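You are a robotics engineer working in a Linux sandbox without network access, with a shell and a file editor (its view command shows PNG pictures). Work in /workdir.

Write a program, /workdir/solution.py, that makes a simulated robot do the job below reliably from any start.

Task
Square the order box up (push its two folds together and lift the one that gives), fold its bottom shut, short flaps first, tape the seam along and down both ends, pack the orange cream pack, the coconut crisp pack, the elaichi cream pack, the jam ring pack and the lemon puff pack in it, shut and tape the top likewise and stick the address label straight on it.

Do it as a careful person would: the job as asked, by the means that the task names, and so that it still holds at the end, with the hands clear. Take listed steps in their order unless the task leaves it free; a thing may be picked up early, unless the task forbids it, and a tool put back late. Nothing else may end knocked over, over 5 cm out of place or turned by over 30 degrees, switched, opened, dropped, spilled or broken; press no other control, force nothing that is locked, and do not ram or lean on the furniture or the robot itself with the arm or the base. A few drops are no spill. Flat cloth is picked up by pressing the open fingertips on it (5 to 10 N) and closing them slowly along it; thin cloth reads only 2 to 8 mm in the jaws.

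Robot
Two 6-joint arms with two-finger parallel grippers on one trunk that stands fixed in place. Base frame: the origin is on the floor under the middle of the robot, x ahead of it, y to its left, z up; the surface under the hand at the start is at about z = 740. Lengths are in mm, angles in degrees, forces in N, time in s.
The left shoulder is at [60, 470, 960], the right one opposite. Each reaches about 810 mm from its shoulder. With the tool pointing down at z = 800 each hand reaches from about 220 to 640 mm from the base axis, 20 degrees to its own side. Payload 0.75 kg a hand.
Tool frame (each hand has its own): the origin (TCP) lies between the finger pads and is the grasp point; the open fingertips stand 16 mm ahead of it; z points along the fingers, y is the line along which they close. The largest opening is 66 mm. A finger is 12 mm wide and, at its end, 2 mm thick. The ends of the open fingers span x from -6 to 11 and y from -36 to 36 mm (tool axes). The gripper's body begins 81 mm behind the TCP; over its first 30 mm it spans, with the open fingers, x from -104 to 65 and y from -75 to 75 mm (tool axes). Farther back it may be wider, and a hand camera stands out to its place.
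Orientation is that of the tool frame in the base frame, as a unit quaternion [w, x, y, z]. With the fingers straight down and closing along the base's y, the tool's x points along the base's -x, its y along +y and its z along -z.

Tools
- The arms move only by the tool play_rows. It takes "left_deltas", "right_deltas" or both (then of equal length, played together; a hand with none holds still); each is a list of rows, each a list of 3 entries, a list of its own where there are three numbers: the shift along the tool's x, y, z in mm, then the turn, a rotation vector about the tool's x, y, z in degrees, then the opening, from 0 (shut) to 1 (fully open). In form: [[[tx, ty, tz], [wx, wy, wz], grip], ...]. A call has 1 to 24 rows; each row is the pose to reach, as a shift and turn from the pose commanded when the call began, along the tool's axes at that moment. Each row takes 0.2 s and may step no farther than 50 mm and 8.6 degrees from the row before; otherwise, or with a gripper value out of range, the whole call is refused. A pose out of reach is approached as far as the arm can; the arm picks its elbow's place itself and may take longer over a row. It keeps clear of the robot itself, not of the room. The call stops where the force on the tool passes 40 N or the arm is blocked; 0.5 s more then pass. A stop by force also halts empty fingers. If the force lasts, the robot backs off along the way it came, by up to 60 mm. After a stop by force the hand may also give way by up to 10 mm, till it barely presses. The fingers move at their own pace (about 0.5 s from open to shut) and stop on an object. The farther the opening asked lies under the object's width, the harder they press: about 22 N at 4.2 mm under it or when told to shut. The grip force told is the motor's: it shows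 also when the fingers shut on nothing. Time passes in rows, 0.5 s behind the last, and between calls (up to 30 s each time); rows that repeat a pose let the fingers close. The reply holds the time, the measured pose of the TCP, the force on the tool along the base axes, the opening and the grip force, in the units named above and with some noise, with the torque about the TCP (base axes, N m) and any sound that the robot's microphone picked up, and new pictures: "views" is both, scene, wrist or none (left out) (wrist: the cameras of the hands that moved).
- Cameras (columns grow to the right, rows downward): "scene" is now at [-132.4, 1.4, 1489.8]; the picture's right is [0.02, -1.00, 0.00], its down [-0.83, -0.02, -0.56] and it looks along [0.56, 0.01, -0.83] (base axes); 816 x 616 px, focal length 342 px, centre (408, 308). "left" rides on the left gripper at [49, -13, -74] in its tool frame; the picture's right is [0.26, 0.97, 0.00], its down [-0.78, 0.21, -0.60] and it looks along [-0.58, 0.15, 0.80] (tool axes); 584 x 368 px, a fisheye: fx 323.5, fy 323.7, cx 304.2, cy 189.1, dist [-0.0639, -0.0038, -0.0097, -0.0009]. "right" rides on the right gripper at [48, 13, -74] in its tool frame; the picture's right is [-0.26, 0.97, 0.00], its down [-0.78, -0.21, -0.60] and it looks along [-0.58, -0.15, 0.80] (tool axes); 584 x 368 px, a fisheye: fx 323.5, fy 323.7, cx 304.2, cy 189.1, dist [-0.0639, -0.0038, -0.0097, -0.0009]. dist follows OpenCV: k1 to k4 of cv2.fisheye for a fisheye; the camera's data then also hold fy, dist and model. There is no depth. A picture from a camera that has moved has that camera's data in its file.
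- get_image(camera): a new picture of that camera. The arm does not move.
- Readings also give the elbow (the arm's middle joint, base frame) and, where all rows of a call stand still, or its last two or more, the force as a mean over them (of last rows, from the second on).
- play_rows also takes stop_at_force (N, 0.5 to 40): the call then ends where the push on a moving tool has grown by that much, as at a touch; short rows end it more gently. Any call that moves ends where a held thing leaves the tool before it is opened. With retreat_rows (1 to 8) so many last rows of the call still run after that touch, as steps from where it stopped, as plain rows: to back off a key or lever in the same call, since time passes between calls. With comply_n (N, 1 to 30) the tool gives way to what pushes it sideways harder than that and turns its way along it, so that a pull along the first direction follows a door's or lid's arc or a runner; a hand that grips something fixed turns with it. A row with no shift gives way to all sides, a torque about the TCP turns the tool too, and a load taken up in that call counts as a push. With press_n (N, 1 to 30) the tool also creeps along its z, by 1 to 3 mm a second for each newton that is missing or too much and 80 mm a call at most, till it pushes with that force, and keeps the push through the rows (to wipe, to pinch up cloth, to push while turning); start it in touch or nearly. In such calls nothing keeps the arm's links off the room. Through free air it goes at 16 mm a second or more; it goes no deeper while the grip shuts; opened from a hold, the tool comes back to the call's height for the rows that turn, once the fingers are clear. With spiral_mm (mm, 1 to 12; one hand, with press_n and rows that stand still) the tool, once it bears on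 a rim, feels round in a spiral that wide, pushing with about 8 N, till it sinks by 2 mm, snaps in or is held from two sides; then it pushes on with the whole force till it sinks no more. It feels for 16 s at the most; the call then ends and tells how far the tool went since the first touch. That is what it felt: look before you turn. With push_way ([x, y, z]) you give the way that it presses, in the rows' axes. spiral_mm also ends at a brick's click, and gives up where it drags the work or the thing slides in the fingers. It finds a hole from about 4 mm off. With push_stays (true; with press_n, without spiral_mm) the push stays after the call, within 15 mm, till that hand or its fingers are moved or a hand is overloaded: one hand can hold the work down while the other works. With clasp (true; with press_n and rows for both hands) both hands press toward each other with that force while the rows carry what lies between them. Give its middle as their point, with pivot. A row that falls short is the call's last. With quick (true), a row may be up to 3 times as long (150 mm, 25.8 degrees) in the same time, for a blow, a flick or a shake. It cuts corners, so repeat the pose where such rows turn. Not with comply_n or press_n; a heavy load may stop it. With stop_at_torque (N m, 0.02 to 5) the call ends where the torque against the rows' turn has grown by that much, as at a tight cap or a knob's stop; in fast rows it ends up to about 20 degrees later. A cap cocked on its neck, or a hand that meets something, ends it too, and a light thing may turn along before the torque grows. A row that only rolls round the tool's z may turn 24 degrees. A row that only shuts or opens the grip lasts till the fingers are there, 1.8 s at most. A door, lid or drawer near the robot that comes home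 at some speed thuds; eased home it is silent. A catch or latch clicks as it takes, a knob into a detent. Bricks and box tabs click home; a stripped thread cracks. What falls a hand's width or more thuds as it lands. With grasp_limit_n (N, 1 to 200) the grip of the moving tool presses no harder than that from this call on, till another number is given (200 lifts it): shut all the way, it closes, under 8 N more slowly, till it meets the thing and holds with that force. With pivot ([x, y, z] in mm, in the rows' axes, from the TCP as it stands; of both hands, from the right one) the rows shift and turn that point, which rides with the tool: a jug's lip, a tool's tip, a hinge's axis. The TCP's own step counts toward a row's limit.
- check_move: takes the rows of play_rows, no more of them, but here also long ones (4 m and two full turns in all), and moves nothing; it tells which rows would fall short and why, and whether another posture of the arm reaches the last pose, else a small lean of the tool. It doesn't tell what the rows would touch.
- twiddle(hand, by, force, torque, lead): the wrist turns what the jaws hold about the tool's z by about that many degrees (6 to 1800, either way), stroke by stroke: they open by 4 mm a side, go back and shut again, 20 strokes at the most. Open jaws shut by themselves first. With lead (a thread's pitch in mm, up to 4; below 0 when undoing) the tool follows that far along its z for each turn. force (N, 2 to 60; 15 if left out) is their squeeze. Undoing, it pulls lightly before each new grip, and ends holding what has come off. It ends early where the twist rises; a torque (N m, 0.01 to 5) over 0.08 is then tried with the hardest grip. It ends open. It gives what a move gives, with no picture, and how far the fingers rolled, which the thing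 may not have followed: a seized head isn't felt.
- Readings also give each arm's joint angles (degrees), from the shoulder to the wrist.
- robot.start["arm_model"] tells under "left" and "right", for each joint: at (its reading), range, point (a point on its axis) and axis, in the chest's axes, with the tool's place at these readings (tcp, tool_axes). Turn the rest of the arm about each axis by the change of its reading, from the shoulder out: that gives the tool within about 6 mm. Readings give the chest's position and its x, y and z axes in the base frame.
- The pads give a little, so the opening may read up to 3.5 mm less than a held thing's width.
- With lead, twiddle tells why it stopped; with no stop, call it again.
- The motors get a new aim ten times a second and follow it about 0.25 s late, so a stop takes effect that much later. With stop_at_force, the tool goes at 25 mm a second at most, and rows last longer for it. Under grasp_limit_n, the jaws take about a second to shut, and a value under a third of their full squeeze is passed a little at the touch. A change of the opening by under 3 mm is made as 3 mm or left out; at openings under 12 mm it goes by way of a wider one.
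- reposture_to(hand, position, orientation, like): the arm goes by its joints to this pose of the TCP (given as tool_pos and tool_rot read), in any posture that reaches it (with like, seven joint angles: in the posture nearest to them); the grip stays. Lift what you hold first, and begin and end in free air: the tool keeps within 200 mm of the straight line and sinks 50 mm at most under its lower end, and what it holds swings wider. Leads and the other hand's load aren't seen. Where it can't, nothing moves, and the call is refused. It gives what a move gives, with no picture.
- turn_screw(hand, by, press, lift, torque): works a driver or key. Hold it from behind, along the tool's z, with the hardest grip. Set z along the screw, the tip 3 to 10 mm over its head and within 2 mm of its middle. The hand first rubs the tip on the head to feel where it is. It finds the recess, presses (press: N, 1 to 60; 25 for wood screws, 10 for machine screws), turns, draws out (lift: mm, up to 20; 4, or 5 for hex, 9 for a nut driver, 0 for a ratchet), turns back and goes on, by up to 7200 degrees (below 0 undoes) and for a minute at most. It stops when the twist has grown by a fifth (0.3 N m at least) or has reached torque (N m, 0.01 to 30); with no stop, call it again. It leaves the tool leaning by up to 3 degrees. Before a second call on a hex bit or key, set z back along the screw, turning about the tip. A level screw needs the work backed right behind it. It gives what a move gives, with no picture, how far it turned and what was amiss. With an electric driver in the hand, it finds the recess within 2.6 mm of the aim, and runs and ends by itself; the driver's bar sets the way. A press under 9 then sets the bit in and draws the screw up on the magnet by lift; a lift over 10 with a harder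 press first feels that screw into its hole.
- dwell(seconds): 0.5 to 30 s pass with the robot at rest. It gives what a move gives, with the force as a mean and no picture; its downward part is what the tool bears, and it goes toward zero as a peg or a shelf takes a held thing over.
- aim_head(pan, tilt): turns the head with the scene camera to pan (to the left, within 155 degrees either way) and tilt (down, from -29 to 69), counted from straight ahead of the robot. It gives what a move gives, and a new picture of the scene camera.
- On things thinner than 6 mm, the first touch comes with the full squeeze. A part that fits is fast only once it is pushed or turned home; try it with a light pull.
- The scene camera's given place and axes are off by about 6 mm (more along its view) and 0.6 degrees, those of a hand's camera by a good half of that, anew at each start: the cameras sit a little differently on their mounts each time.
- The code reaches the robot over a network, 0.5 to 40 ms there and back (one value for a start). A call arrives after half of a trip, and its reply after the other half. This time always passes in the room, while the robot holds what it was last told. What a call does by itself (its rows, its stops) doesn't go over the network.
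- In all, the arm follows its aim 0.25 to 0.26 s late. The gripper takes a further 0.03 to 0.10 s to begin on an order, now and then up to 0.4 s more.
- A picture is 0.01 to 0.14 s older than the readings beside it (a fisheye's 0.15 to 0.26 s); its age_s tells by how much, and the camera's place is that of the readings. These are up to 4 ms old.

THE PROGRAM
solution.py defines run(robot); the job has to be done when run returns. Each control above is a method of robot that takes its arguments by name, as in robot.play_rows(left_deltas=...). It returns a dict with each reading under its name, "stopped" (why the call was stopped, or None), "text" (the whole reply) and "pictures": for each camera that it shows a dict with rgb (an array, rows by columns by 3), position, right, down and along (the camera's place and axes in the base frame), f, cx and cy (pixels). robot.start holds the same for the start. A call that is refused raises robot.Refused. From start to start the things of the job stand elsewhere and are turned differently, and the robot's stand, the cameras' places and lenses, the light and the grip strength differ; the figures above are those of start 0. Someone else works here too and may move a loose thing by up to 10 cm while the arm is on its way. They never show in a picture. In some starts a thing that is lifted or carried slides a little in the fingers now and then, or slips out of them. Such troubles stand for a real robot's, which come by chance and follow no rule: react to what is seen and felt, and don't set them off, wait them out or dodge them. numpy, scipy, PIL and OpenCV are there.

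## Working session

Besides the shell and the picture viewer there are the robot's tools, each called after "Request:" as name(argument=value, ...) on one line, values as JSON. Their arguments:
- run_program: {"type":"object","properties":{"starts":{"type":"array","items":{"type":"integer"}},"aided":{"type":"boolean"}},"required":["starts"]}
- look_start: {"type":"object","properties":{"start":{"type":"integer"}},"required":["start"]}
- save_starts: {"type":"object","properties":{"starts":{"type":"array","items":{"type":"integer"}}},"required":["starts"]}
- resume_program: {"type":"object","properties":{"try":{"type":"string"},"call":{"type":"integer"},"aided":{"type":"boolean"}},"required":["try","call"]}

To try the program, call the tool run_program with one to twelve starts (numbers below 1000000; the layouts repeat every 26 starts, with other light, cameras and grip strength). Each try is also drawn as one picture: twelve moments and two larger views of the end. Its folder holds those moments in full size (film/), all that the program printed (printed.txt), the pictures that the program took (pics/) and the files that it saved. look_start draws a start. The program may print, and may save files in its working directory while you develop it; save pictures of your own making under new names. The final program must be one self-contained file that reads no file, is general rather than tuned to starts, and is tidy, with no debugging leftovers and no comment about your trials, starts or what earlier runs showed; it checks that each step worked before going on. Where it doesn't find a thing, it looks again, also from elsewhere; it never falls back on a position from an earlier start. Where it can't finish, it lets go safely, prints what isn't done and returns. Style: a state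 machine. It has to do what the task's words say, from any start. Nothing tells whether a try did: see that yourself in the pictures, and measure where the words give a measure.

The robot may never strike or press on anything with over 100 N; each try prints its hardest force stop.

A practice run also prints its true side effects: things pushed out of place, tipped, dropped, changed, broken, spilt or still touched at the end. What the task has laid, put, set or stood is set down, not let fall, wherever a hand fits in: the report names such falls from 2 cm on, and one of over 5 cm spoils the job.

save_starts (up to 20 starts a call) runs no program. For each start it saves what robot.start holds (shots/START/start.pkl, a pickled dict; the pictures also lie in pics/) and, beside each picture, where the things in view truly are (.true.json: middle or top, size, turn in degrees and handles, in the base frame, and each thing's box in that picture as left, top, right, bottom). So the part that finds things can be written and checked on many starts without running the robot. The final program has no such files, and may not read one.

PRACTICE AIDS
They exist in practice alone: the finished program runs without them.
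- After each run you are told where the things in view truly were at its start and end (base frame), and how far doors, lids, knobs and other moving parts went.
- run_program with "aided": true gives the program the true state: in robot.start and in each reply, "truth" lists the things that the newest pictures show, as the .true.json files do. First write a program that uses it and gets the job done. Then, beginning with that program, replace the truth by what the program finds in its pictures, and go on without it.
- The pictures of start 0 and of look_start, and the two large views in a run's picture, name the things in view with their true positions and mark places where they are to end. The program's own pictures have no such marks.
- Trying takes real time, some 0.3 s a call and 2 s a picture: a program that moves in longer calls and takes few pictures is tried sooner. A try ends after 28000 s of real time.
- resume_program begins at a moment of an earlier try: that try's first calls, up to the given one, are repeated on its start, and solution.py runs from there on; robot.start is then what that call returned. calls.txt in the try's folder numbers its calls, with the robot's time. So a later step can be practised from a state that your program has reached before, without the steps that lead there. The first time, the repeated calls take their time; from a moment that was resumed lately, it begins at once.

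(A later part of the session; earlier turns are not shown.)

```bash
cd /workdir; sed -n 1,420p src/h_job.py
```

```text
# ------------------------------------------------------------------ the job

# Where the box is worked on (x, y, yaw), and where the gun waits meanwhile.
FLAT_SITE, ROLL_SITE, PACK_SITE, LABEL_SITE = (405, -45, 90), (388, -30, 90), (383, 40, 90), (400, 60, 90)
FOLD_SITE, REFOLD_SITE, TAPE_SITE = (376, -111, 136), (378, -111, 140), (382, -113, 142)
GUN_PARK, GUN_REFUGE = Place(vec(585, -470, GUN_LEVEL), 25.0), Place(vec(445, -470, GUN_LEVEL), 20.0)
# For each pack: where along the box it goes down, where it is laid, and the level that it lies on.
PACK_SLOTS = ((-50, -50, 8), (12, -48, 8), (14, 14, 4), (-49, -49, 52), (12, 12, 48))
TRIES = 8


class Job:
    """The state machine. Each state looks at how things are, does its step, checks it and names the next state."""

    def __init__(self, robot):
        self.body = Body(robot)
        self.left, self.right = self.body.arms
        self.box = Box(440, 130, 90, LYING, shear=2)
        self.edges = self.label = self.gun = self.gun_home = self.gun_seat = None
        self.packs, self.bare = {}, []
        self.gun_hangs, self.gun_misses = False, 0
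        self.tries, self.attempt = Counter(), 0
        self.to_do = ['square the box up', 'shut and tape its bottom', *(f'pack the {name}' for name in PACKS),
                      'shut and tape its top', 'stick the label on straight', 'put the tape gun back']

    def run(self, state=None):
        state = state or self.survey
        while state:
            self.attempt = self.tries[state.__name__, len(self.to_do)]
            self.tries[state.__name__, len(self.to_do)] += 1
            if self.attempt >= TRIES:
                self.give_up()
                break
            try:
                state = state()
            except Trouble as trouble:
                print(f'{state.__name__}: {trouble}')
                self.withdraw()
        print('Not done: ' + ', '.join(self.to_do) if self.to_do else 'The box is packed, taped and labelled.')

    def done(self, step):
        if step in self.to_do:
            self.to_do.remove(step)

    def withdraw(self):
        """Takes the hands up and away; one that holds the flaps down stays."""
        for arm in self.body.arms:
            if arm.holds != 'flaps':
                with suppress(Trouble):
                    if arm.holds is None:
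                        self.body.grip(arm, min(1, max(arm.grip, (arm.opening + 14) / 66)))
                    p, R = arm.goal
                    if clearance(self.body, arm, arm.goal_q) < 30:
                        self.body.lift_off(arm, Z * 10 - R[:, 2] * 15, Z * max(40, 990 - p[2]) - R[:, 2] * 25)
                if arm.holds not in ('gun', 'handle'):
                    with suppress(Trouble):
                        self.rest(arm)

    def rest(self, *arms):
        for arm in arms or self.body.arms:
            travel(self.body, arm, REST[arm.name])

    def give_up(self):
        with suppress(Trouble):
            if self.left.holds == 'flaps':
                self.left.hold(None)
            self.withdraw()
            self.put_gun_aside()
            self.rest()

    # ---- looking

    def seek(self, what, finder):
        """Finds a thing with the head's camera or, failing that, with the cameras of free hands."""
        found = finder(self.body.look())
        free = [arm for arm in self.body.arms if arm.holds is None and not arm.push.any()]
        if found is None and free:
            self.rest(*free)
            found = finder(self.body.look())
        for arm in free:
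            for q in SURVEY[arm.name][:4]:
                if found is not None:
                    break
                if clearance(self.body, arm, vec(*q)) > 30:
                    travel(self.body, arm, vec(*q))
                    found = finder(self.body.look(arm))
                    self.rest(arm)
        if found is None:
            raise Trouble(f'{what} is not to be seen')
        return found

    def expect(self, box):
        self.box, self.body.blocks['box'] = box, box.block

    def see_box(self, *others):
        """Finds the box, in the shape that it should have or in one of these others."""
        def finder(view):
            self.edges = EdgeMap(view)
            for swing in (33, 90)[:1 if self.box.roll == LYING else 2]:
                box = max((self.edges.search(box, 136, swing) for box in (self.box, *others)), key=self.edges.rate)
                if box.is_at(self.box.site, 25, 10):
                    break
            return box if self.edges.clarity(box) > (0.075 if box.is_at(self.box.site, 15, 4) else 0.115) else None

        self.expect(self.seek('the box', finder))
        return self.box

    def see_gun(self):
        self.gun = self.seek('the tape gun', find_gun)
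        self.body.blocks['gun'] = Block(self.gun.p, GUN_SIZE, self.gun.axes)

    def see_pack(self, name):
        """Finds a pack on the tray or the table or, if it has slipped out of the hand, in the box."""
        def finder(view):
            keep_off = [block for key, block in self.body.blocks.items() if key not in PACKS]
            return find_pack(view, name, (210, -300), (800, 620), PACK_LEVEL, keep_off)

        pack = finder(self.body.look())
        if pack is None and self.box.roll == UPRIGHT and self.attempt:
            view, centre = peek(self.body, self.left, self.box.centre, -Z, 330), self.box.centre
            pack = find_pack(view, name, centre - 160, centre + 160, PACK_LEVEL + 25)
            pack = pack if pack and self.box.block.distance(pack.p) < 0 else None
        self.packs[name] = pack = pack or self.seek(f'the {name}', finder)
        self.body.blocks[name] = Block(pack.p, (140, 50, 50), pack.axes)
        return pack

    def see_pack_closely(self, name, pack):
        """Finds a pack at whatever height it lies, from two pictures taken across it."""
        way = unit((pack.p - self.left.shoulder) * (1, 1, 0)) * 0.25 - Z
        views = [peek(self.body, self.left, pack.p, way + pack.axes[:, 1] * side, 330) for side in (-0.22, 0.22)]
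        found = [find_pack(view, name, pack.p - 160, pack.p + 160, pack.p[2]) for view in views]
        if None in found:
            raise Trouble(f'the {name} is not to be seen from above')
        eyes = np.array([view.p for view in views])
        x, y, z = triangulate(eyes, np.array([unit(seen.p - eye) for seen, eye in zip(found, eyes)]))
        return Place(vec(x, y, PACK_LEVEL if z < PACK_LEVEL + 30 else z - 14), found[1].yaw)    # its lit top shows best

    def confirm(self, what, arm, shape, place, mm):
        """Makes sure that a thing still lies under the hand that is about to take it."""
        seen, share = fit_place(self.body.look(arm), shape, place, 0.2)
        if share < 0.15 or np.any(np.abs((seen.p - place.p) @ place.axes) > (20, mm, 1)):
            raise Trouble(f'{what} has been moved')
        return seen

    def approach(self, routes):
        """Brings hands to the starts of their routes and makes sure that the box is still where it was."""
        for arm, route in routes.items():
            if route[0][2] is not None and abs(route[0][2] - arm.grip) > 0.01:
                self.body.grip(arm, route[0][2], wait=1)
            reach(self.body, arm, route)
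        edges = EdgeMap(self.body.look())
        found = edges.search(self.box, 112, 18)
        if not found.is_at(self.box.site, 7, 3) and edges.rate(found) > edges.rate(self.box) + 25:
            self.expect(found)
            raise Trouble('the box has been moved')

    def approach_both(self, *pairs):
        self.approach(dict(zip(self.body.arms, zip(*pairs))))

    # ---- moving the box

    def place_box(self, site, mm, degrees):
        """Brings the box to a site in the way that suits its shape."""
        for _ in range(4):
            box = self.box
            if box.is_at(site, mm, degrees):
                return
            move = self.drag_box if box.roll == LYING else self.carry_box if max(box.flaps) < 45 else self.slide_box
            move(box, site)
            self.expect(box.at(site))
            self.see_shear() if box.roll == LYING else self.see_box()
        if not self.box.is_at(site, 2 * mm, 2 * degrees):
            raise Trouble('the box does not go to its site')

    def carry_box(self, box, site):
        body, there = self.body, box.at(site)
        way = [on_flap_tops(box.at(site, part), 0, 12) for part in np.linspace(0, 1, 8)]
        self.approach_both(on_flap_tops(box, 0.6, 50), on_flap_tops(box, 0.6), *way)
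        body.both(on_flap_tops(box, 0.6, 15), on_flap_tops(box, 0.6), step=15)
        body.both(on_flap_tops(box, 0), wait=4)
        if min(arm.opening for arm in body.arms) < 0.5:
            raise Trouble('a hand has missed its flap')
        packed = len(PACKS) - len(self.packs)
        self.left.hold(None, 1 + 0.5 * packed)
        self.right.hold(None, 1 + 0.7 * packed)
        try:
            body.both(*way, step=15, spin=4)
            body.both(on_flap_tops(there, 0), step=6)
        finally:
            for arm in body.arms:
                arm.hold(None)
        body.both(on_flap_tops(there, 0), wait=1)
        body.both(on_flap_tops(there, 0.6), wait=3)
        body.both(on_flap_tops(there, 0.6, 15), on_flap_tops(there, 0.6, 55))

    def drag_box(self, box, site):
        there, shears = box.at(site), np.linspace(box.shear, 2, int(box.shear / 10) + 1)
        way = [on_flat(box.at(site, part), 2, 8) for part in np.linspace(0, 1, 8)]
        down, up = [on_flat(box, shear) for shear in shears], [on_flat(there, shear) for shear in shears[::-1]]
        self.approach_both(on_flat(box, box.shear, 0, 40), *down, *way, *up)
        self.body.both(*down, way[0], step=10, wait=1)
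        drags = [3 * unit(end[0] - start[0] + 1e-3) for start, end in zip(way[0], way[-1])]
        self.body.both(*[[(p, R, grip, push + drag) for (p, R, grip, push), drag in zip(pair, drags)] for pair in way],
                       way[-1], *up, on_flat(there, box.shear, 0, 60), step=12, spin=3)

    def slide_box(self, box, site):
        there = box.at(site)
        way = [on_corners(box.at(site, part), 6) for part in np.linspace(0, 1, 8)]
        self.approach_both(on_corners(box, 0, 16, 55), on_corners(box, 0, 16), *way)
        self.body.both(on_corners(box, 0, 16), on_corners(box), way[0], step=10, wait=1)
        self.body.both(*way, step=12, spin=3)
        self.body.both(on_corners(there), on_corners(there, 0, 12), on_corners(there, 0, 12, 55), step=12)

    def roll_box(self, roll, site):
        """Clasps the box by its ends, turns it about its length and sets it down at a site."""
        body, box = self.body, self.box
        there = replace(box.at(site), roll=roll)
        start, end = (each.centre + each.axes[:, 2] * 14 * (box.bottom == SHUT) for each in (box, there))
        first = 180 if box.roll == LYING else 0
        last, over = first + roll - box.roll, np.append((start + end)[:2] / 2, 930)
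        dips = [15 * cosd(angle) ** 2 for angle in (first, last)]

        def hands(x, y, z, *more):
            return on_ends(vec(x, y, z), *more)

        keys = [(*start, box.yaw, first, dips[0], 10), (*start[:2], 925, box.yaw, first, 3, 10),
                (*over, (box.yaw + there.yaw) / 2, (first + last) / 2, 0, 10), (*end[:2], 920, there.yaw, last, 0, 10),
                (*(end + Z * 30), there.yaw, last, dips[1] * 0.7, 10), (*(end - Z * 3), there.yaw, last, dips[1] * 0.8, 10)]
        beside, after = hands(*keys[0][:6], 0, 30), hands(*keys[-1][:6], 0, 25)
        way = sweep(hands, keys, 8)
        self.approach_both([raised(pose, Z * 60) for pose in beside], beside, *way)
        body.both(beside)
        body.both(hands(*keys[0][:6], 0, 3), hands(*keys[0]), step=10, wait=2)
        body.both(*way, step=15)
        self.expect(there)
        body.both(hands(*keys[-1][:6]), after, step=10)
        body.both([raised(pose, Z * 100 - pose[1][:, 2] * 15) for pose in after])

    # ---- the gun

    def take_gun(self):
        body, arm = self.body, self.right
        self.put_gun_aside()
        for _ in range(5):
            gun = find_gun(body.look())
            if gun and self.gun_misses < 2 and self.gun_grasp(gun) is not None:
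                break
            self.fetch_gun()
        else:
            raise Trouble('the tape gun does not come to lie well')
        self.gun, body.blocks['gun'] = gun, Block(gun.p, GUN_SIZE, gun.axes)
        self.gun_misses += 1
        body.grip(arm, 0.75, wait=1)
        p, R = on_handle(gun)
        travel(body, arm, arm.solve(p + Z * 90, R, self.gun_grasp(gun)))
        body.glide(arm, arm.solve(p + Z * 48, R), 1)
        seen = self.confirm('the tape gun', arm, GUN_SHAPE, gun, 12)
        p = p + R[:, 1] * ((seen.p - gun.p) @ R[:, 1])
        for height in (24, 6, 3, 0.5, -2):              # as deep as the table and the gun's base plate allow
            body.glide(arm, arm.solve(p + Z * height, R), 1)
            if arm.force[2] > 7:
                for back in (10, 4):
                    body.glide(arm, arm.solve(p + Z * (height + back), R), 1)
                break
        body.grip(arm, 0, wait=4)
        if not 15 < arm.opening < 28:
            body.grip(arm, 0.75)
            raise Trouble('the handle of the tape gun is not in the jaws')
        del body.blocks['gun']
        self.gun_misses = 0
        self.hold_gun(GUN_SEAT)
        body.glide(arm, arm.solve(p + Z * 60, R), 2)
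        if arm.opening < 12:
            raise Trouble('the tape gun has slipped out')

    def gun_grasp(self, gun):
        """Joint angles for the working grasp of the gun, or None where the hand has no room for it."""
        arm, (p, R) = self.right, on_handle(gun)
        q = max(postures(arm.shoulder, p, R), key=joint_room, default=None)
        if q is None or joint_room(q) < 4 or abs(wrap(gun.yaw - GUN_REFUGE.yaw)) > 90 or not postures(arm.shoulder, p + Z * 90, R):
            return None
        points, radii = outline(arm, q)
        return q if min((self.body.blocks[key].distance(points) - radii).min() for key in ('box', 'feeder')) > 0 else None

    def fetch_gun(self):
        """Takes a fallen gun one step further: tips it off its edge, drags it into the open, or turns it roll up."""
        body, arm = self.body, self.right
        finder = partial(find_roll, others=(self.box.panels, body.blocks['leaflet'].corners))
        spot, first = self.seek('the tape gun', finder)
        body.blocks['gun'] = Block(spot, (300, 300, 200))
        body.grip(arm, 0.92, wait=1)
        spot, view = finder(peek(body, arm, spot, -Z, 380)) or (spot, first)
        p, R = fit_fallen_gun([view, first], spot)
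        body.blocks['gun'] = Block(p + R @ ROLL, (100, 100, 54), R)
        if not (self.topple_gun if abs(R[2, 1]) > 0.85 else self.move_gun)(p, R):
            self.pull_gun(p + R @ ROLL + Z * (27 * abs(R[2, 2]) + 55 * np.hypot(*R[2, :2])))
        body.grip(arm, 0.92)
        p, R = arm.goal
        with suppress(Trouble):
            body.glide(arm, arm.solve(p - R[:, 2] * 70, R), 3)
        self.gun_misses = 0
        self.rest(arm)

    def come_to_gun(self, p, R, spots, cost):
        """Brings the hand to the cheapest hold on one of these spots of a fallen gun; None if there is room for none."""
        body, arm, options = self.body, self.right, []
        for spot in spots:
            for side, slant, tilt in lattice((1, -1), range(-48, 49, 12), range(-45, 46, 15)):
                hold = Pinch(spot, heading(R[:, 0]), side, slant, tilt)
                options += [(cost(hold, q) + abs(tilt) + abs(slant) / 3 + abs(q[3]) / 8 + abs(q[5]) / 20 + max(0, 50 - q[2]), hold, q)
                            for q in postures(arm.shoulder, *hold.at(p + R @ spot + Z * abs(tilt) / 5)) if joint_room(q) > 8]
        for _, hold, q in sorted(options, key=lambda option: option[0]):
            grasp, tool = chain(arm.shoulder, q)[:2]
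            if clearance(body, arm, q) > 0 and postures(arm.shoulder, grasp - tool[:, 2] * 75, tool):
                body.blocks['gun'] = Block(p, GUN_SIZE, R)
                travel(body, arm, arm.solve(grasp - tool[:, 2] * 75, tool, q))
                body.glide(arm, q, 4)
                return hold
        return None

    def pull_gun(self, top):
        """Presses the fingertips on top of the roll, where nothing else of the gun is in reach, and slides it nearer."""
        body, arm, sink = self.body, self.right, -12.0
        start = top - unit((top - arm.shoulder) * (1, 1, 0)) * 20
        spots = np.linspace(start, np.append(GUN_REFUGE.p[:2], start[2]), 7)
        body.grip(arm, 0.3, wait=1)
        reach(body, arm, [on_roll(arm, spot) for spot in (start + Z * 60, *spots)])
        for spot in (*[start] * 5, *spots):
            body.go(arm, on_roll(arm, spot - Z * sink, 9), step=10, wait=1)
            sink = np.clip(sink - np.clip(arm.lag[2], -5, 5), -15, 15)
        body.lift_off(arm, Z * 30)

    def topple_gun(self, p, R):
        """Pushes a gun that stands on its edge over, away from what is near it and roll up if there is the choice."""
        def cost(hold, q):
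            landing = (p + R @ ROLL - R[:, 2] * np.sign(hold.spot[2]) * 90) * (1, 1, 0) + Z * GUN_LEVEL
            room = min(self.body.blocks[key].distance(landing) for key in ('box', 'feeder'))
            return 5 * max(0, 60 - room) - hold.spot[2] / 2 + np.linalg.norm(landing - GUN_REFUGE.p) / 2

        arm = self.right
        self.body.grip(arm, 0, wait=1)
        hold = self.come_to_gun(p, R, [ROLL + R[2] * 42 + Z * side for side in (55, -55)], cost)
        if hold:
            self.carry_pinched(hold, hold, arm.goal[0] + arm.goal[1] @ PINCH - R[:, 2] * hold.spot[2] * 1.3, 3)
        return hold

    def move_gun(self, p, R):
        """Pinches the handle and takes the gun to the refuge, through the air if it has to be turned."""
        def lifts(hold, q):
            turned = R[2, 2] < 0 or abs(wrap(hold.yaw - GUN_REFUGE.yaw)) > 90
            return turned and hold.spot[0] < -90 and abs(hold.tilt) < 20 and arm.torque(q)[1] < MOST_TORQUE - 2.3

        body, arm = self.body, self.right
        hold = self.come_to_gun(p, R, PINCH_SPOTS, lambda hold, q: hold.spot[0] / 5 - 60 * lifts(hold, q))
        if hold is None:
            return None
        lifting = lifts(hold, arm.goal_q)
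        body.grip(arm, 0, wait=4)
        if arm.opening < 12:
            body.grip(arm, 0.92)
            raise Trouble('the tape gun is not in the jaws')
        arm.hold('handle', 4.5 if lifting else 1.5, PINCH, PINCH)
        try:
            self.rehang_gun(hold, np.sign(R[2, 2])) if lifting else self.drag_gun(hold)
        finally:
            arm.hold(None)
        body.blocks['gun'] = Block(GUN_REFUGE.p, GUN_SIZE, GUN_REFUGE.axes)
        return hold

    def carry_pinched(self, start, end, point, legs):
        """Takes the hand from one hold to another along a straight line to a point."""
        arm = self.right
        origin = arm.goal[0] + arm.goal[1] @ PINCH
        for part in np.linspace(0, 1, legs + 1)[1:]:
            self.body.swing(arm, arm.solve(*start.towards(end, part).at(origin + (point - origin) * part)))

    def drag_gun(self, hold):
        """Slides the gun to the refuge, end for end if that is the shorter turn."""
        yaw = hold.yaw + wrap(GUN_REFUGE.yaw - hold.yaw, 180)
        ahead = turn(Z * yaw)[:, 0]
        end = replace(hold, yaw=yaw, slant=12 * (np.sign(ahead[0]) + hold.side), tilt=0)
        self.carry_pinched(hold, hold, self.right.goal[0] + self.right.goal[1] @ PINCH + Z * 12, 1)
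        self.carry_pinched(hold, end, GUN_REFUGE.p + ahead * hold.spot[0] + Z * 20, 8)
        self.carry_pinched(end, end, GUN_REFUGE.p + ahead * hold.spot[0] + Z * 4, 1)

    def rehang_gun(self, hold, face):
        """Lifts the gun by its handle till it hangs, swings its far end outwards and lets that trail till it lies roll up."""
        body, arm, length = self.body, self.right, 153 - hold.spot[0]
        over, upright = GUN_REFUGE.p + Z * (length + 15), replace(hold, tilt=0)
        grasp = arm.goal[0] + arm.goal[1] @ PINCH
        tops = [np.append((grasp + (over - grasp) * part)[:2], over[2]) for part in np.linspace(0, 1, 11)]
        top = next((top for top in tops if np.linalg.norm(top - (HAND + 9) * upright.at(top)[1][:, 2] - arm.shoulder) < 560), over)
        self.carry_pinched(hold, upright, top, 6)
        end = replace(upright, yaw=GUN_REFUGE.yaw, side=hold.side * face, slant=-20)
        for pose, legs in ((replace(upright, slant=0), 3), (end, 4)):
            body.glide(arm, arm.solve(*pose.at(over), vec(0, 0, 90, 0, 90, 0)), legs)
        rest = GUN_REFUGE.p + GUN_REFUGE.axes @ hold.spot
        for angle in range(15, 91, 15):
            point = (rest + GUN_REFUGE.axes[:, 0] * (length * (1 - sind(angle)) + 50 * (1 - angle / 90))
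                     + Z * (length * cosd(angle) - 26 * (1 - sind(angle)) + 25 * (angle < 30)))
            slant = np.interp(angle, (30, 75), (38, 12 + 12 * end.side))
            body.glide(arm, arm.solve(*replace(end, slant=slant).at(point)), 1 + (angle < 30))

    def hold_gun(self, seat):
        self.gun_seat, (middle, axes) = seat, gun_in_hand(*seat)
        corners = np.vstack([lattice((-153, -100, -40), (-30, -5), (-20, 20)), lattice((-20, 34, 90), (-48, 8, 62), (-29, 29)),
                             lattice((125, 153), (-62, -22), (-29, 29))])
        self.right.hold('gun', 4.5, middle + axes @ (25 * X), middle + axes @ ROLLER, middle + corners @ axes.T, -axes[:, 2])

    def gun_pose(self, seat):
        (p, R), (middle, axes) = self.right.pose, gun_in_hand(*seat)
        return p + R @ middle, R @ axes

    def gun_sag(self, view):
        """How far the roll of the gun, just lifted, has stayed behind the hand."""
        def pose(values):
            return self.gun.p + Z * (56 - values[0]), self.gun.axes
```

```bash
cd /workdir; sed -n 420,720p src/h_job.py
```

```text
        return Silhouette(view, GUN_SHAPE, *pose([10]), 0.5).fit(pose, vec(12))[0][0]

    def see_gun_in_hand(self):
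        """Measures how the gun sits in the jaws."""
        def pose(values):
            return self.gun_pose(GUN_SEAT + (values[0], values[1], 0, values[2]))

        (slant, ahead, up), share = Silhouette(self.body.look(), HELD_GUN_SHAPE, *pose(FREE), 0.5).fit(pose, vec(4, 4, 2))
        if share < 0.1 or self.right.opening < 12 or slant > 12 or abs(up) > 16:
            raise Trouble('the tape gun has slipped')
        self.hold_gun(GUN_SEAT + (slant, ahead - np.clip(ahead, -5, 13), 0, up))

    def see_roller(self):
        """Measures the box, and how the gun has turned in the jaws, after a push."""
        view = self.body.look()
        self.expect(EdgeMap(view).settle(self.box))
        slant, _ = find_roller(view, lambda slant, aside: self.gun_pose(self.gun_seat + (slant, aside / 6, aside, 0)))
        self.hold_gun(self.gun_seat + (slant, 0, 0, 0))

    def put_gun(self, place):
        body, arm = self.body, self.right
        if self.gun_hangs:
            self.turn_gun(hanging=False)
        p, R = on_handle(place)
        q = max(postures(arm.shoulder, p + Z * 25, R), key=joint_room, default=None)
        carry(body, arm, arm.solve(p + Z * 70, R, q))
        body.glide(arm, q, 2)
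        for height in (14, 8, 5, 3):
            body.glide(arm, arm.solve(p + Z * height, R), 1)
            if arm.force[2] > 5:
                break
        arm.hold(None)
        self.gun, body.blocks['gun'] = place, Block(place.p, GUN_SIZE, place.axes)
        body.grip(arm, 0.75)
        body.glide(arm, arm.solve(p + Z * 90, R), 3)

    def put_gun_aside(self):
        if self.right.holds == 'gun':
            if self.right.opening > 12:
                self.put_gun(GUN_PARK if self.gun_hangs else self.gun)
            self.right.hold(None)
            self.gun_hangs = False
            self.rest(self.right)

    def turn_gun(self, hanging):
        """Turns the gun roller down, or back level, without its weight twisting it sideways in the jaws."""
        arm, self.gun_hangs = self.right, True
        stations = [(vec(530, -450, 925), turn(Z * yaw) @ frame(-Z, Y)) for yaw in (GUN_PARK.yaw, self.box.yaw - 270)]
        for p, R in (stations + [self.roller(-165, 50, -15)[:2]])[::1 if hanging else -1]:
            carry(self.body, arm, arm.solve(p, R, vec(0, 0, 90, 0, 90, 0)))
        self.gun_hangs = hanging

    def roller(self, spot, height, slope, wall=0.0, down=0.0):
        """The pose that puts the gun's roller over the seam, pushing on an end wall or downwards."""
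        (along, across), arm = self.box.level_axes, self.right
        point = self.box.lid + along * spot + across * 0.6 * wall + Z * (height + 2)
        for angle in slope + np.sign(20 - slope) * np.arange(0, 20, 2):
            ahead, aside = lean(along, angle), -along * cosd(angle) + Z * sind(angle)
            R = np.column_stack([ahead, aside, np.cross(ahead, aside)]) @ gun_in_hand(*self.gun_seat)[1].T
            pose = touch(point, R, arm.contact, 0, along * wall - Z * down)
            if np.linalg.norm(pose[0] - HAND * R[:, 2] - arm.shoulder) < 590:
                break
        return pose

    def roll_tape(self, *keys):
        """Rolls the gun through these roller poses, keeping up a downward push; tells whether it got to the last."""
        arm, sink = self.right, 0.0
        for key in keys:
            p, R, grip, push = self.roller(*key)
            for _ in range(4):
                self.body.go(arm, (p - Z * sink * (push[2] < 0), R, grip, push), step=8, wait=1)
                if push[2] == 0:
                    break
                if np.hypot(*arm.lag[:2]) > 14:         # the roller has left the lid or run against something
                    self.body.lift_off(arm, arm.lag, arm.lag + Z * 50)
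                    return False
                before, sink = sink, np.clip(sink - np.clip(arm.lag[2], -5, 5), -12, 15)
                if sink < before + 2:
                    break
        return True

    # ---- states

    def survey(self):
        body = self.body
        body.call('aim_head', pan=0, tilt=52)
        for arm in body.arms:
            body.swing(arm, REST[arm.name])
        views = [body.look()]
        for arm in body.arms:
            for q in SURVEY[arm.name]:
                body.swing(arm, vec(*q))
                views.append(body.look(arm))
            body.swing(arm, REST[arm.name])
        for name, arm in (('scene', None), ('left', self.left), ('right', self.right)):
            body.gains[name] = white_balance([view for view in views if view.arm is arm])
        calibrate(body, views, self.seek('the label', find_label).p)
        self.label = self.seek('the label', find_label)
        body.blocks['feeder'] = Block(self.label.p + vec(14, 0, -37), (145, 110, 76))
        body.blocks['leaflet'] = Block(self.label.p + vec(160, 330, 45), (180, 480, 240))
        self.see_box()
        self.see_gun()
        self.gun_home = self.gun
        for name in PACKS:
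            self.see_pack(name)
        return self.park_gun

    def park_gun(self):
        self.take_gun()
        self.put_gun(GUN_PARK)
        self.rest(self.right)
        self.see_gun()
        if np.linalg.norm(self.gun.p - GUN_PARK.p) > 60:
            raise Trouble('the tape gun is still in the way')
        return self.square_up

    def see_shear(self):
        box = self.see_box(*(replace(self.box, shear=shear) for shear in (2, 15, 27, 39, 51, 63, 76, 90)))
        for reach_degrees in (12, 4):
            box = self.edges.settle(self.edges.fit_shear(box, np.clip(box.shear + np.linspace(-1, 1, 9) * reach_degrees, 2, 135)))
        self.expect(box)
        return box

    def open_box(self, box):
        """Pushes the folds together, lifts the right one till the walls stand upright, and lets the box sink half way back."""
        body, along = self.body, box.level_axes[0]
        force = 21 + min(2 * self.attempt, 6)
        keys = [(2, force), (5, force), (10, force), (20, 15), (30, 10), (40, 6), (55, 4), (70, 4), (85, 4), (100, 3)]
        keys = [key for key in keys if key[0] > box.shear - 12]
        beside, touching = (on_folds(box, keys[0][0], 0, gap) for gap in (14, 0))
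        self.approach_both([raised(pose, Z * 60) for pose in beside], beside, *sweep(partial(on_folds, box), keys))
        body.both([raised(pose, Z * 10) for pose in beside], step=15)
        body.both(*[(left[:3] + (-2 * Z,), right) for left, right in (beside, touching)], step=5)
        for before, (shear, force) in zip(keys[:1] + keys, keys):
            body.both(*sweep(partial(on_folds, box), [before, (shear, force)]), step=12, wait=2 * (shear < 15))
            if (self.left.lag - self.right.lag) @ along > 20 or self.right.felt @ along < force - 10:
                break
        body.call('dwell', seconds=8)
        back = sweep(partial(on_folds, box), [(shear, 0, 0), (min(shear, 35), 0, 10)], 12)
        body.both(*back, [raised(pose, Z * 90 + side * along * 20) for pose, side in zip(back[-1], (1, -1))], step=12)
        self.expect(replace(box, shear=45))
        self.rest()
        if self.see_shear().shear < 22:
            raise Trouble('the fold does not give')

    def set_creases(self, box):
        """Bends the half open box well past square, so that it springs back to square."""
        body, along = self.body, box.level_axes[0]

        def hands(shear, force, gap=0.0):
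            return on_folds(box, shear, min(force, 3), gap / 2)[0], on_ridge(box, shear, force, gap, gap / 8)

        start, beside = box.shear, hands(box.shear, 0, 32)
        raising = sweep(hands, [(start, 2), ((start + 95) / 2, 3), (95, 6)], 6)
        bending = sweep(partial(on_ridge, box), [(95, 10), (105, 7), (115, 5), (135, 4)])
        self.approach({self.left: [raised(beside[0], Z * 60), beside[0], *(pair[0] for pair in raising)],
                       self.right: [raised(beside[1], Z * 50), beside[1], *(pair[1] for pair in raising), *bending]})
        body.both(beside, step=15)
        body.both(hands(start, 0), *raising, hands(95, 10), step=10)
        body.lift_off(self.left, along * 20 + Z * 20, along * 170 + Z * 150)
        body.go(self.right, *bending, step=10)
        body.call('dwell', seconds=min(15 + 5 * self.attempt, 30))
        body.go(self.right, *sweep(partial(on_ridge, box), [(135, 4), (105, 5), (90, 5)], 8), step=10)
        body.go(self.right, on_ridge(box, 90), on_ridge(box, 90, 0, 20, 8), step=5)
        body.go(self.right, on_ridge(box, 90, 0, 30, 80))
        self.expect(replace(box, shear=90))
        self.rest()

    def square_up(self):
        if self.see_shear().shear < 60:
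            self.place_box(FLAT_SITE, 20, 4)
        if self.box.shear < 22:
            self.open_box(self.box)
        if self.box.shear < 82:
            self.set_creases(self.box)
        if self.see_shear().shear < 82:
            raise Trouble(f'the box has sprung back to {self.box.shear:.0f} degrees')
        self.done('square the box up')
        return self.stand_bottom_up

    def stand_bottom_up(self):
        if self.see_box(replace(self.box, roll=BOTTOM_UP)).roll == LYING:
            self.roll_box(BOTTOM_UP, ROLL_SITE)
            self.rest()
            if self.see_box(replace(self.box, roll=LYING)).roll == LYING:
                raise Trouble('the box has not turned')
        self.expect(replace(self.box, shear=90))
        return self.shut_flaps

    def shut_flaps(self):
        body = self.body
        self.see_box(*(self.box.ajar if self.attempt else ()))
        self.place_box(*((FOLD_SITE, 10, 3) if self.box.flaps == OPEN else (REFOLD_SITE, 16, 4)))
        if self.box.end == 'top' and max(self.box.flaps[::2]) < 35:
            self.pin_short_flaps(self.box)
        else:
            if min(self.box.flaps[1::2]) < 78:
                self.bend_short_flaps(self.box)
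            self.start_long_flaps(self.box)
        box = self.box
        body.both(*sweep(partial(on_long_flaps, box), LONG_FOLD[1:]), step=10)
        body.call('dwell', seconds=10)
        body.go(self.left, on_long_flap(box, -1, 90, 15))
        self.left.hold('flaps')
        along, across = box.level_axes
        body.lift_off(self.right, Z * 30 + (across - along) * 10, Z * 70 + (across - along) * 40)
        self.expect(replace(box, **{box.end: SHUT}))
        self.rest(self.right)
        box = self.see_box(*box.ajar)
        ajar = self.edges.fit_flaps(box, (0, 2), range(30, 96, 3))
        if box.flaps != SHUT or (self.edges.rate(ajar) > self.edges.rate(box) + 8 and min(ajar.flaps) < 82):
            self.left.hold(None)
            raise Trouble('the long flaps have not gone down')
        self.bare = [up_first_end, onto_seam, along_seam, down_last_end]
        return self.tape_seam

    def bend_short_flaps(self, box):
        """Bends both short flaps of the empty box well past shut, so that they stay."""
        def short(*values):
            return [on_short_flap(box, side, *values) for side in (1, -1)]

        way = sweep(short, [(0, 0, 90, 25), *SHORT_FOLD, *OVERBEND])
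        self.approach_both(short(0, 0, 90, 25), *way)
        self.body.both(*way, step=10)
        self.body.call('dwell', seconds=20)
        self.body.both(*[short(*key) for key in SHORT_RETURN], step=15)
        self.expect(replace(box, bottom=(0, 88, 0, 88)))
        self.rest()
        self.see_box()
        self.expect(self.edges.settle(self.edges.fit_flaps(self.box, (1, 3), range(-12, 150, 3))))
        if min(self.box.flaps[1::2]) < 78:
            raise Trouble('a short flap has sprung back')

    def start_long_flaps(self, box):
        beside, way = on_long_flaps(box, 0, 0, 17), sweep(partial(on_long_flaps, box), LONG_FOLD)
        self.approach_both([raised(pose, Z * 40) for pose in beside], beside, *way)
        self.body.both(beside)
        self.body.both(on_long_flaps(box, 0), *way[:5], step=10)

    def pin_short_flaps(self, box):
        """The packs are under the right short flap, so the right hand keeps it down till a long flap is over it."""
        body, left, right = self.body, self.left, self.right
        along = box.level_axes[0]
        folding = [(0, 0, 90, 25), *SHORT_FOLD]
        way = sweep(lambda *values: (on_short_flap(box, 1, *values), pinning_short_flap(box, *values)), folding)
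        bend = sweep(partial(on_short_flap, box, 1), [SHORT_FOLD[-1], *OVERBEND])
        self.approach({left: [on_short_flap(box, 1, *folding[0]), *(pair[0] for pair in way), *bend],
                       right: [pinning_short_flap(box, *folding[0]), *(pair[1] for pair in way)]})
        body.both(*way, step=10)
        body.go(left, *bend, step=10)
        body.go(right, pinning_short_flap(box, 90, 6, 25), pinning_short_flap(box, 94, 16, 25), step=7)
        body.call('dwell', seconds=12)
        body.go(left, *[on_short_flap(box, 1, *key) for key in SHORT_RETURN], step=15)
        self.expect(replace(box, top=(0, 88, 0, 90)))
        self.come_to_long_flap(left, -1)
        body.go(left, on_long_flap(box, -1, 15, 2.5), step=10)
        body.lift_off(right, Z * 25, Z * 110 - along * 50)
        self.expect(EdgeMap(body.look()).search(replace(box, top=(6, 88, 0, 88)), 24, 9))     # the push has shifted the box
        self.come_to_long_flap(right, 1)
        body.both(on_long_flaps(self.box, *LONG_FOLD[1]), step=7)

    def come_to_long_flap(self, arm, side):
        body, pose = self.body, partial(on_long_flap, self.box, side)
        beside = pose(0, 0, 17)
        body.grip(arm, beside[2], wait=1)
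        reach(body, arm, [raised(beside, Z * 40), beside, *sweep(pose, LONG_FOLD)])
        body.go(arm, beside)
        body.go(arm, pose(0), step=10)

    def hold_box(self):
        """Presses the left hand on the far edge of the lid, unless it is there; tape must hold the flaps down by now."""
        body, arm, box = self.body, self.left, self.box
        if arm.holds is None:
            self.approach({arm: [beside_seam(box, gap=60), beside_seam(box)]})
        elif arm.grip > 0.5:
            body.lift_off(arm, Z * 20)
        else:
            return
        body.go(arm, beside_seam(box, gap=25))
        body.go(arm, beside_seam(box), beside_seam(box, 18), step=10)
        arm.hold('flaps')

    def release_flaps(self):
        if self.left.holds == 'flaps':
            self.left.hold(None)
            self.body.lift_off(self.left, Z * 50)
        self.rest(self.left)

    def lay_tape(self, stretch, rips):
        """Lays a stretch if it is still bare, a second time if too little tape is heard to come off; tells if it caught."""
        for again in (0, 1):
            hover, *keys = stretch(8 + 2 * again)
            self.roll_tape(hover)
            if stretch is up_first_end:
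                self.see_gun_in_hand()
            elif stretch is not down_last_end:
                self.see_roller()
            if stretch not in self.bare:
                return True
            if stretch is onto_seam:                    # the push on the first end has twisted the roller back
```

```bash
cd /workdir; sed -n 720,1000p src/h_job.py
```

```text
            if stretch is onto_seam:                    # the push on the first end has twisted the roller back
                keys = [(spot + 11 * (up_first_end in self.bare) + 8 * again, *more) for spot, *more in keys]
            self.body.heard = ''
            if stretch is down_last_end:
                edge = self.touch_last_end((-5, 5)[(self.attempt + again) % 2], 8 + 2 * again)
                keys = [(spot, edge + height, *more) for spot, height, *more in keys]
            if self.roll_tape(*keys) and self.body.heard.count('rip') >= rips:
                return True
        return False

    def touch_last_end(self, highest, force):
        """Presses the roller on the last end's edge, lower each time that it runs onto the lid instead; gives the height."""
        for height in range(highest, highest - 37, -12):
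            self.roll_tape((166, height, 66), (148, height, 68, -force))
            if self.right.felt @ self.box.level_axes[0] < -3:
                break
            self.roll_tape((148, 22, 64), (172, 22, 62))
        return max(height, -24)

    def tape_seam(self):
        body, right = self.body, self.right
        self.put_gun_aside()
        if not self.see_box().is_at(TAPE_SITE, 50 if self.left.holds else 20, 6):
            self.release_flaps()
            if self.see_box(*self.box.ajar).flaps != SHUT:
                return self.shut_flaps
            self.place_box(TAPE_SITE, 15, 3)
        if self.left.holds is None:
            self.hold_box()
        self.take_gun()
        self.see_box()
        if self.gun_sag(self.edges.view) > 21:
            raise Trouble('the tape gun has slid down in the jaws')
        self.turn_gun(hanging=True)
        self.lay_tape(up_first_end, 1)
        if not self.lay_tape(onto_seam, 2):
            raise Trouble('the tape has not caught on the flaps')
        self.roll_tape((-50, 36, -10))
        self.hold_box()
        body.glide(right, postures(right.shoulder, *self.roller(-50, 40, 24)[:2])[1], 5)
        self.lay_tape(along_seam, 3)
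        self.roll_tape((124, 36, 50))
        self.lay_tape(down_last_end, 1)
        self.roll_tape((208, 30, 48), (208, 70, 45), (100, 60, 40), (-50, 50, 24))
        body.glide(right, postures(right.shoulder, *self.roller(-50, 50, -10)[:2])[0], 5)
        return self.check_tape

    def check_tape(self):
        self.release_flaps()
        self.put_gun_aside()
        self.rest()
        if self.see_box(*self.box.ajar).flaps != SHUT:
            print('The flaps have sprung open.')
            return self.shut_flaps
        if not self.box.is_at(TAPE_SITE, 50, 12):
            self.place_box(TAPE_SITE, 15, 3)
            self.rest()
            self.see_box()
        box, top, (along, across) = self.box, self.edges.view, self.box.level_axes
        seam = np.outer(range(-118, 120, 4), along)
        end = peek(self.body, self.right, box.lid - 134 * along - 20 * Z, along - Z * 0.9, 220)
        self.rest()
        down = np.outer(range(12, 42, 3), -Z)
        spots = {up_first_end: (end, down - 134 * along), onto_seam: (top, seam[:18]), along_seam: (top, seam[18:]),
                 down_last_end: (top, down + 134 * along)}
        self.bare = [stretch for stretch, (view, points) in spots.items()
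                     if np.count_nonzero(~taped(view, box.lid + points, across)) > 1]
        if self.bare:
            print('Tape is missing:', ', '.join(stretch.__name__.replace('_', ' ') for stretch in self.bare))
            return self.tape_seam
        self.done(f'shut and tape its {box.end}')
        return self.stand_upright if box.end == 'bottom' else self.take_label

    def stand_upright(self):
        if self.see_box(replace(self.box, roll=UPRIGHT)).roll != UPRIGHT:
            self.place_box(ROLL_SITE, 25, 6)
            self.roll_box(UPRIGHT, PACK_SITE)
            self.rest()
            if self.see_box(replace(self.box, roll=BOTTOM_UP)).roll != UPRIGHT:
                raise Trouble('the box has not turned')
        return self.pack

    def pack(self):
        body, arm = self.body, self.left
        name = next(iter(self.packs))
        down, spot, level = PACK_SLOTS[list(PACKS).index(name)]
        if arm.holds != 'pack' or arm.opening < 39:
            arm.hold(None)
            self.see_box()
            self.place_box(PACK_SITE, 25, 6)
            self.rest(self.right)
            self.take_pack(name)
        if arm.holds:
            inside, height = partial(in_box, self.see_box()), level + 33
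            way = [inside(max(down, -10), 255), inside(down, height + 50), inside(down, height + 4), inside(spot, height + 4),
                   inside(spot, height)]
            self.approach({arm: way})
            body.go(arm, way[1])
            body.go(arm, *way[2:], step=10)
            if arm.opening < 39:
                raise Trouble(f'the {name} has slipped out')
            arm.hold(None)
            body.grip(arm, 0.8)
            body.go(arm, inside(spot, height + 50), step=15)
            body.go(arm, inside(max(spot, -10), 255))
        del self.packs[name]
        self.done(f'pack the {name}')
        return self.pack if self.packs else self.shut_flaps

    def take_pack(self, name):
        body, arm = self.body, self.left
        pack = self.see_pack(name)
        in_the_box = self.box.block.distance(pack.p) < 0
        if self.attempt or in_the_box:                  # a pack that has fallen may lie on top of others
            pack = self.see_pack_closely(name, pack)
        body.grip(arm, 0.87, wait=1)
        lift = self.come_to_pack_in_box(pack) if in_the_box else self.come_to_pack(name, pack)
        del body.blocks[name]
        if lift is None:
            print(f'The {name} has fallen into the box and stays as it lies.')
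            return
        body.grip(arm, 0.55)
        if not 39 < arm.opening < 54:
            body.grip(arm, 0.87)
            body.go(arm, *lift)
            raise Trouble(f'the {name} is not in the jaws')
        level = on_pack(FREE, X)[1]
        arm.hold('pack', 1.2, PACK_GRASP, PACK_GRASP, PACK_GRASP + (PACK_SHAPE - Z * 13) @ level, -level[2])
        body.go(arm, lift[0], step=10)
        body.go(arm, *lift[1:])

    def come_to_pack(self, name, pack):
        """Puts the open left hand round a pack, leaning away from the box if need be; gives the way up from there."""
        def route(pack, way, tilt):
            grasp, high = pack.p + Z * 13, vec(min(pack.p[0], 520), pack.p[1], PACK_LEVEL + 228)
            down = [on_pack(grasp + turn(way * tilt) @ shift, way, None, tilt) for shift in (Z * 107 + way * 60, Z * 42, FREE, Z * 30)]
            return down + [on_pack(grasp + turn(way * tilt) @ Z * 70, way, None, tilt), on_pack(high, way, None, tilt / 2)]

        def room(way, tilt):
            with suppress(Trouble):
                poses = route(pack, way, tilt)
                points = outline(arm, arm.solve(*poses[2][:2], posture_for(arm, poses)))[0]
                return min(self.box.block.distance(points).min(), 8) - abs(tilt) / 4 + way @ (-0.5, 1, 0)
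            return -np.inf

        body, arm = self.body, self.left
        way, tilt = max(((pack.axes[:, 0] * side, tilt) for side in (1, -1) for tilt in (0, 14, -14, 28, -28)), key=lambda v: room(*v))
        reach(body, arm, route(pack, way, tilt))
        seen = find_pack(body.look(arm), name, pack.p - 100, pack.p + 100, pack.p[2])
        if seen is None or np.linalg.norm(seen.p - pack.p) > 25:
            raise Trouble(f'the {name} has been moved')
        way = seen.axes[:, 0] * np.sign(seen.axes[:, 0] @ way)
        _, over, grasp, *lift = route(Place(seen.p + way * ((pack.p - seen.p) @ way), seen.yaw), way, tilt)
        body.go(arm, over)
        self.confirm(f'the {name}', arm, [(PACKS[name], PACK_SHAPE)], seen, 7)
        body.go(arm, grasp, step=12)
        return lift

    def come_to_pack_in_box(self, pack):
        """The same for a pack that has fallen into the box; gives None where the hand does not fit in."""
        box, twist = self.box, wrap(pack.yaw - self.box.yaw - 90, 180)
        spot, aside = box.level_axes @ (pack.p - box.centre)
        spot += (aside + 10) * np.tan(np.radians(twist))
        if abs(spot) > 62 or abs(twist) > 30:
            return None
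        height, twist = max(pack.p[2] - TABLE + 7, 39), np.clip(twist / 2, -8, 8)
        lift = [in_box(box, spot, height + 50, None, twist), in_box(box, np.clip(spot, -10, 30), 255)]
        grasp = in_box(box, spot, height, None, twist)
        self.approach({self.left: [*lift[::-1], grasp]})
        self.body.go(self.left, lift[0])
        self.body.go(self.left, grasp, step=10)
        return lift

    def take_label(self):
        body, arm = self.body, self.right
        if arm.holds != 'label':
            self.see_box()
            self.place_box(LABEL_SITE, 25, 8)
            self.rest()
            self.label = label = self.seek('the label', lambda view: find_label(without(view, body.blocks['leaflet'].corners)))
            way = label.axes[:, 0]
            edge = label.p - way * 44 + Z * (0, -4, 4)[self.attempt % 3]
            route = [on_label(edge + Z * up - way * back, way, 22) for back, up in ((40, 25), (25, 0), (0, 0), (50, 56), (70, 160))]
            body.grip(arm, 0.35, wait=1)
            reach(body, arm, route)
            body.go(arm, route[1], step=10)
            body.go(arm, route[2], step=6)
            body.grip(arm, 0, wait=4)
            arm.hold('label', corners=lattice((-38, 38), (0, -35), (20, 115)))
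            body.go(arm, route[3], step=5)
            body.go(arm, route[4])
        if find_label(body.look(), self.label.p - 90, self.label.p + 90) is not None:
            arm.hold(None)
            raise Trouble('the label has stayed on its feeder')
        return self.lay_label

    def lay_label(self):
        """Lets the label's far end down on the lid, pins it with the left hand, and draws the right one off it."""
        body, left, right = self.body, self.left, self.right
        if right.holds == 'label':
            box = self.see_box()
            edge, finger = partial(on_label_over, box), partial(on_stuck_label, box)
            arc = [edge(57 - np.sqrt(102 ** 2 - height ** 2), height) for height in (65, 55, 45, 30, 15, 6)]
            self.approach({right: [edge(-28, 110), *arc, edge(-85, 60)], left: [finger(60, 0, gap=110), finger(35, 0), finger(-52, 0)]})
            body.go(right, edge(-28, 80), step=10)
            body.go(right, *arc, step=5, wait=1)
            body.go(left, finger(45, 0, gap=20))
            body.go(left, finger(45, 0), finger(45, 0, 6), finger(0, 0, 6), step=8)
            right.hold(None)
            body.go(right, edge(-45, 8, 0.2), wait=3)
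            body.go(right, edge(-75, 8), step=4)
            body.go(right, edge(-100, 60))
            body.go(left, finger(-52, 0, 6), finger(-52, 0), finger(-52, 0, gap=30), step=10)
        return self.rub_label

    def rub_label(self):
        self.rest()
        box = self.see_box()
        label = find_label(self.edges.view, box.lid - 150, box.lid + 150, box.lid[2], box.yaw)
        if label is None:
            print('The label is not on the box.')
            return self.take_label
        spot, aside = box.level_axes @ (label.p - box.lid) - (0, LABEL_OFF_SEAM)

        def finger(along, across, *more):
            return on_stuck_label(box, spot + along, np.clip(aside + across, -36, 120), *more)

        self.approach({self.left: [finger(0, 0, 0, 60), finger(-52, 22), finger(52, -22)]})
        for across in (0, 24, -24):
            self.body.go(self.left, finger(0, across, 0, 8), finger(0, across), *[finger(along, across, 6) for along in (0, -52, 52)],
                         finger(52, across), finger(52, across, 0, 8), step=10)
        self.body.lift_off(self.left, Z * 60)
        self.rest()
        if abs(label.yaw - box.yaw) < 10:
            self.done('stick the label on straight')
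        return self.return_gun

    def return_gun(self):
        self.take_gun()
        self.put_gun(self.gun_home)
        self.rest()
        self.see_gun()
        if np.linalg.norm(self.gun.p - self.gun_home.p) > 25 or abs(wrap(self.gun.yaw - self.gun_home.yaw)) > 12:
            raise Trouble('the tape gun is not back in its place')
        self.done('put the tape gun back')
        return None


# Angle, force, and distance from the crease and from the flap, along the way of a folding hand.
SHORT_FOLD = [(0, 0, 66, 15), (0, 0, 66, 0), (45, 3.5, 62, 0), (90, 4, 58, 0)]
OVERBEND = [(115, 4.5, 58, 0), (145, 5, 58, 0)]
SHORT_RETURN = [(115, 2), (90, 0), (70, 0), (45, 0, 80), (15, 0, 115)]
LONG_FOLD = [(0, 0), (20, 4.5), (48, 5.5), (70, 6), (85, 7), (90, 7)]


# The stretches of the tape. A key is where the roller is along and over the lid, the gun's slope, and its pushes.
def up_first_end(force):
    pressing = [(-124, height, -15, force) for height in (-33, -14, 10)]
    return [(-172, 34, -15), (-172, 30, -15), (-172, -33, -15), (-146, -33, -15, 3), *pressing, (-152, 10, -15), (-152, 34, -10)]


def onto_seam(force):
    pressing = [(spot, 12, -10, 0, force) for spot in (-116, -88, -60)]
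    return [(-116, 34, -10), (-116, 30, -10), (-116, 16, -10), *pressing, (-60, 12, -10), (-60, 36, -10)]


def along_seam(force):
    pressing = [(spot, 12, slope, 0, force) for spot, slope in ((-62, 24), (-10, 25), (35, 27), (90, 38), (137, 48))]
    return [(-55, 34, 24), (-62, 30, 24), (-62, 16, 24), *pressing, (130, 16, 50), (126, 36, 50)]


def down_last_end(force):
    """Heights after the first count from the edge. The roller leaves the edge, where it can hang, and starts lower down."""
    return [(172, 28, 60), (166, 0, 66), (166, -19, 66), (148, -19, 68, -force), (148, -36, 68, -force), (176, -36, 60), (180, 10, 58)]


def run(robot):
    Job(robot).run()
```

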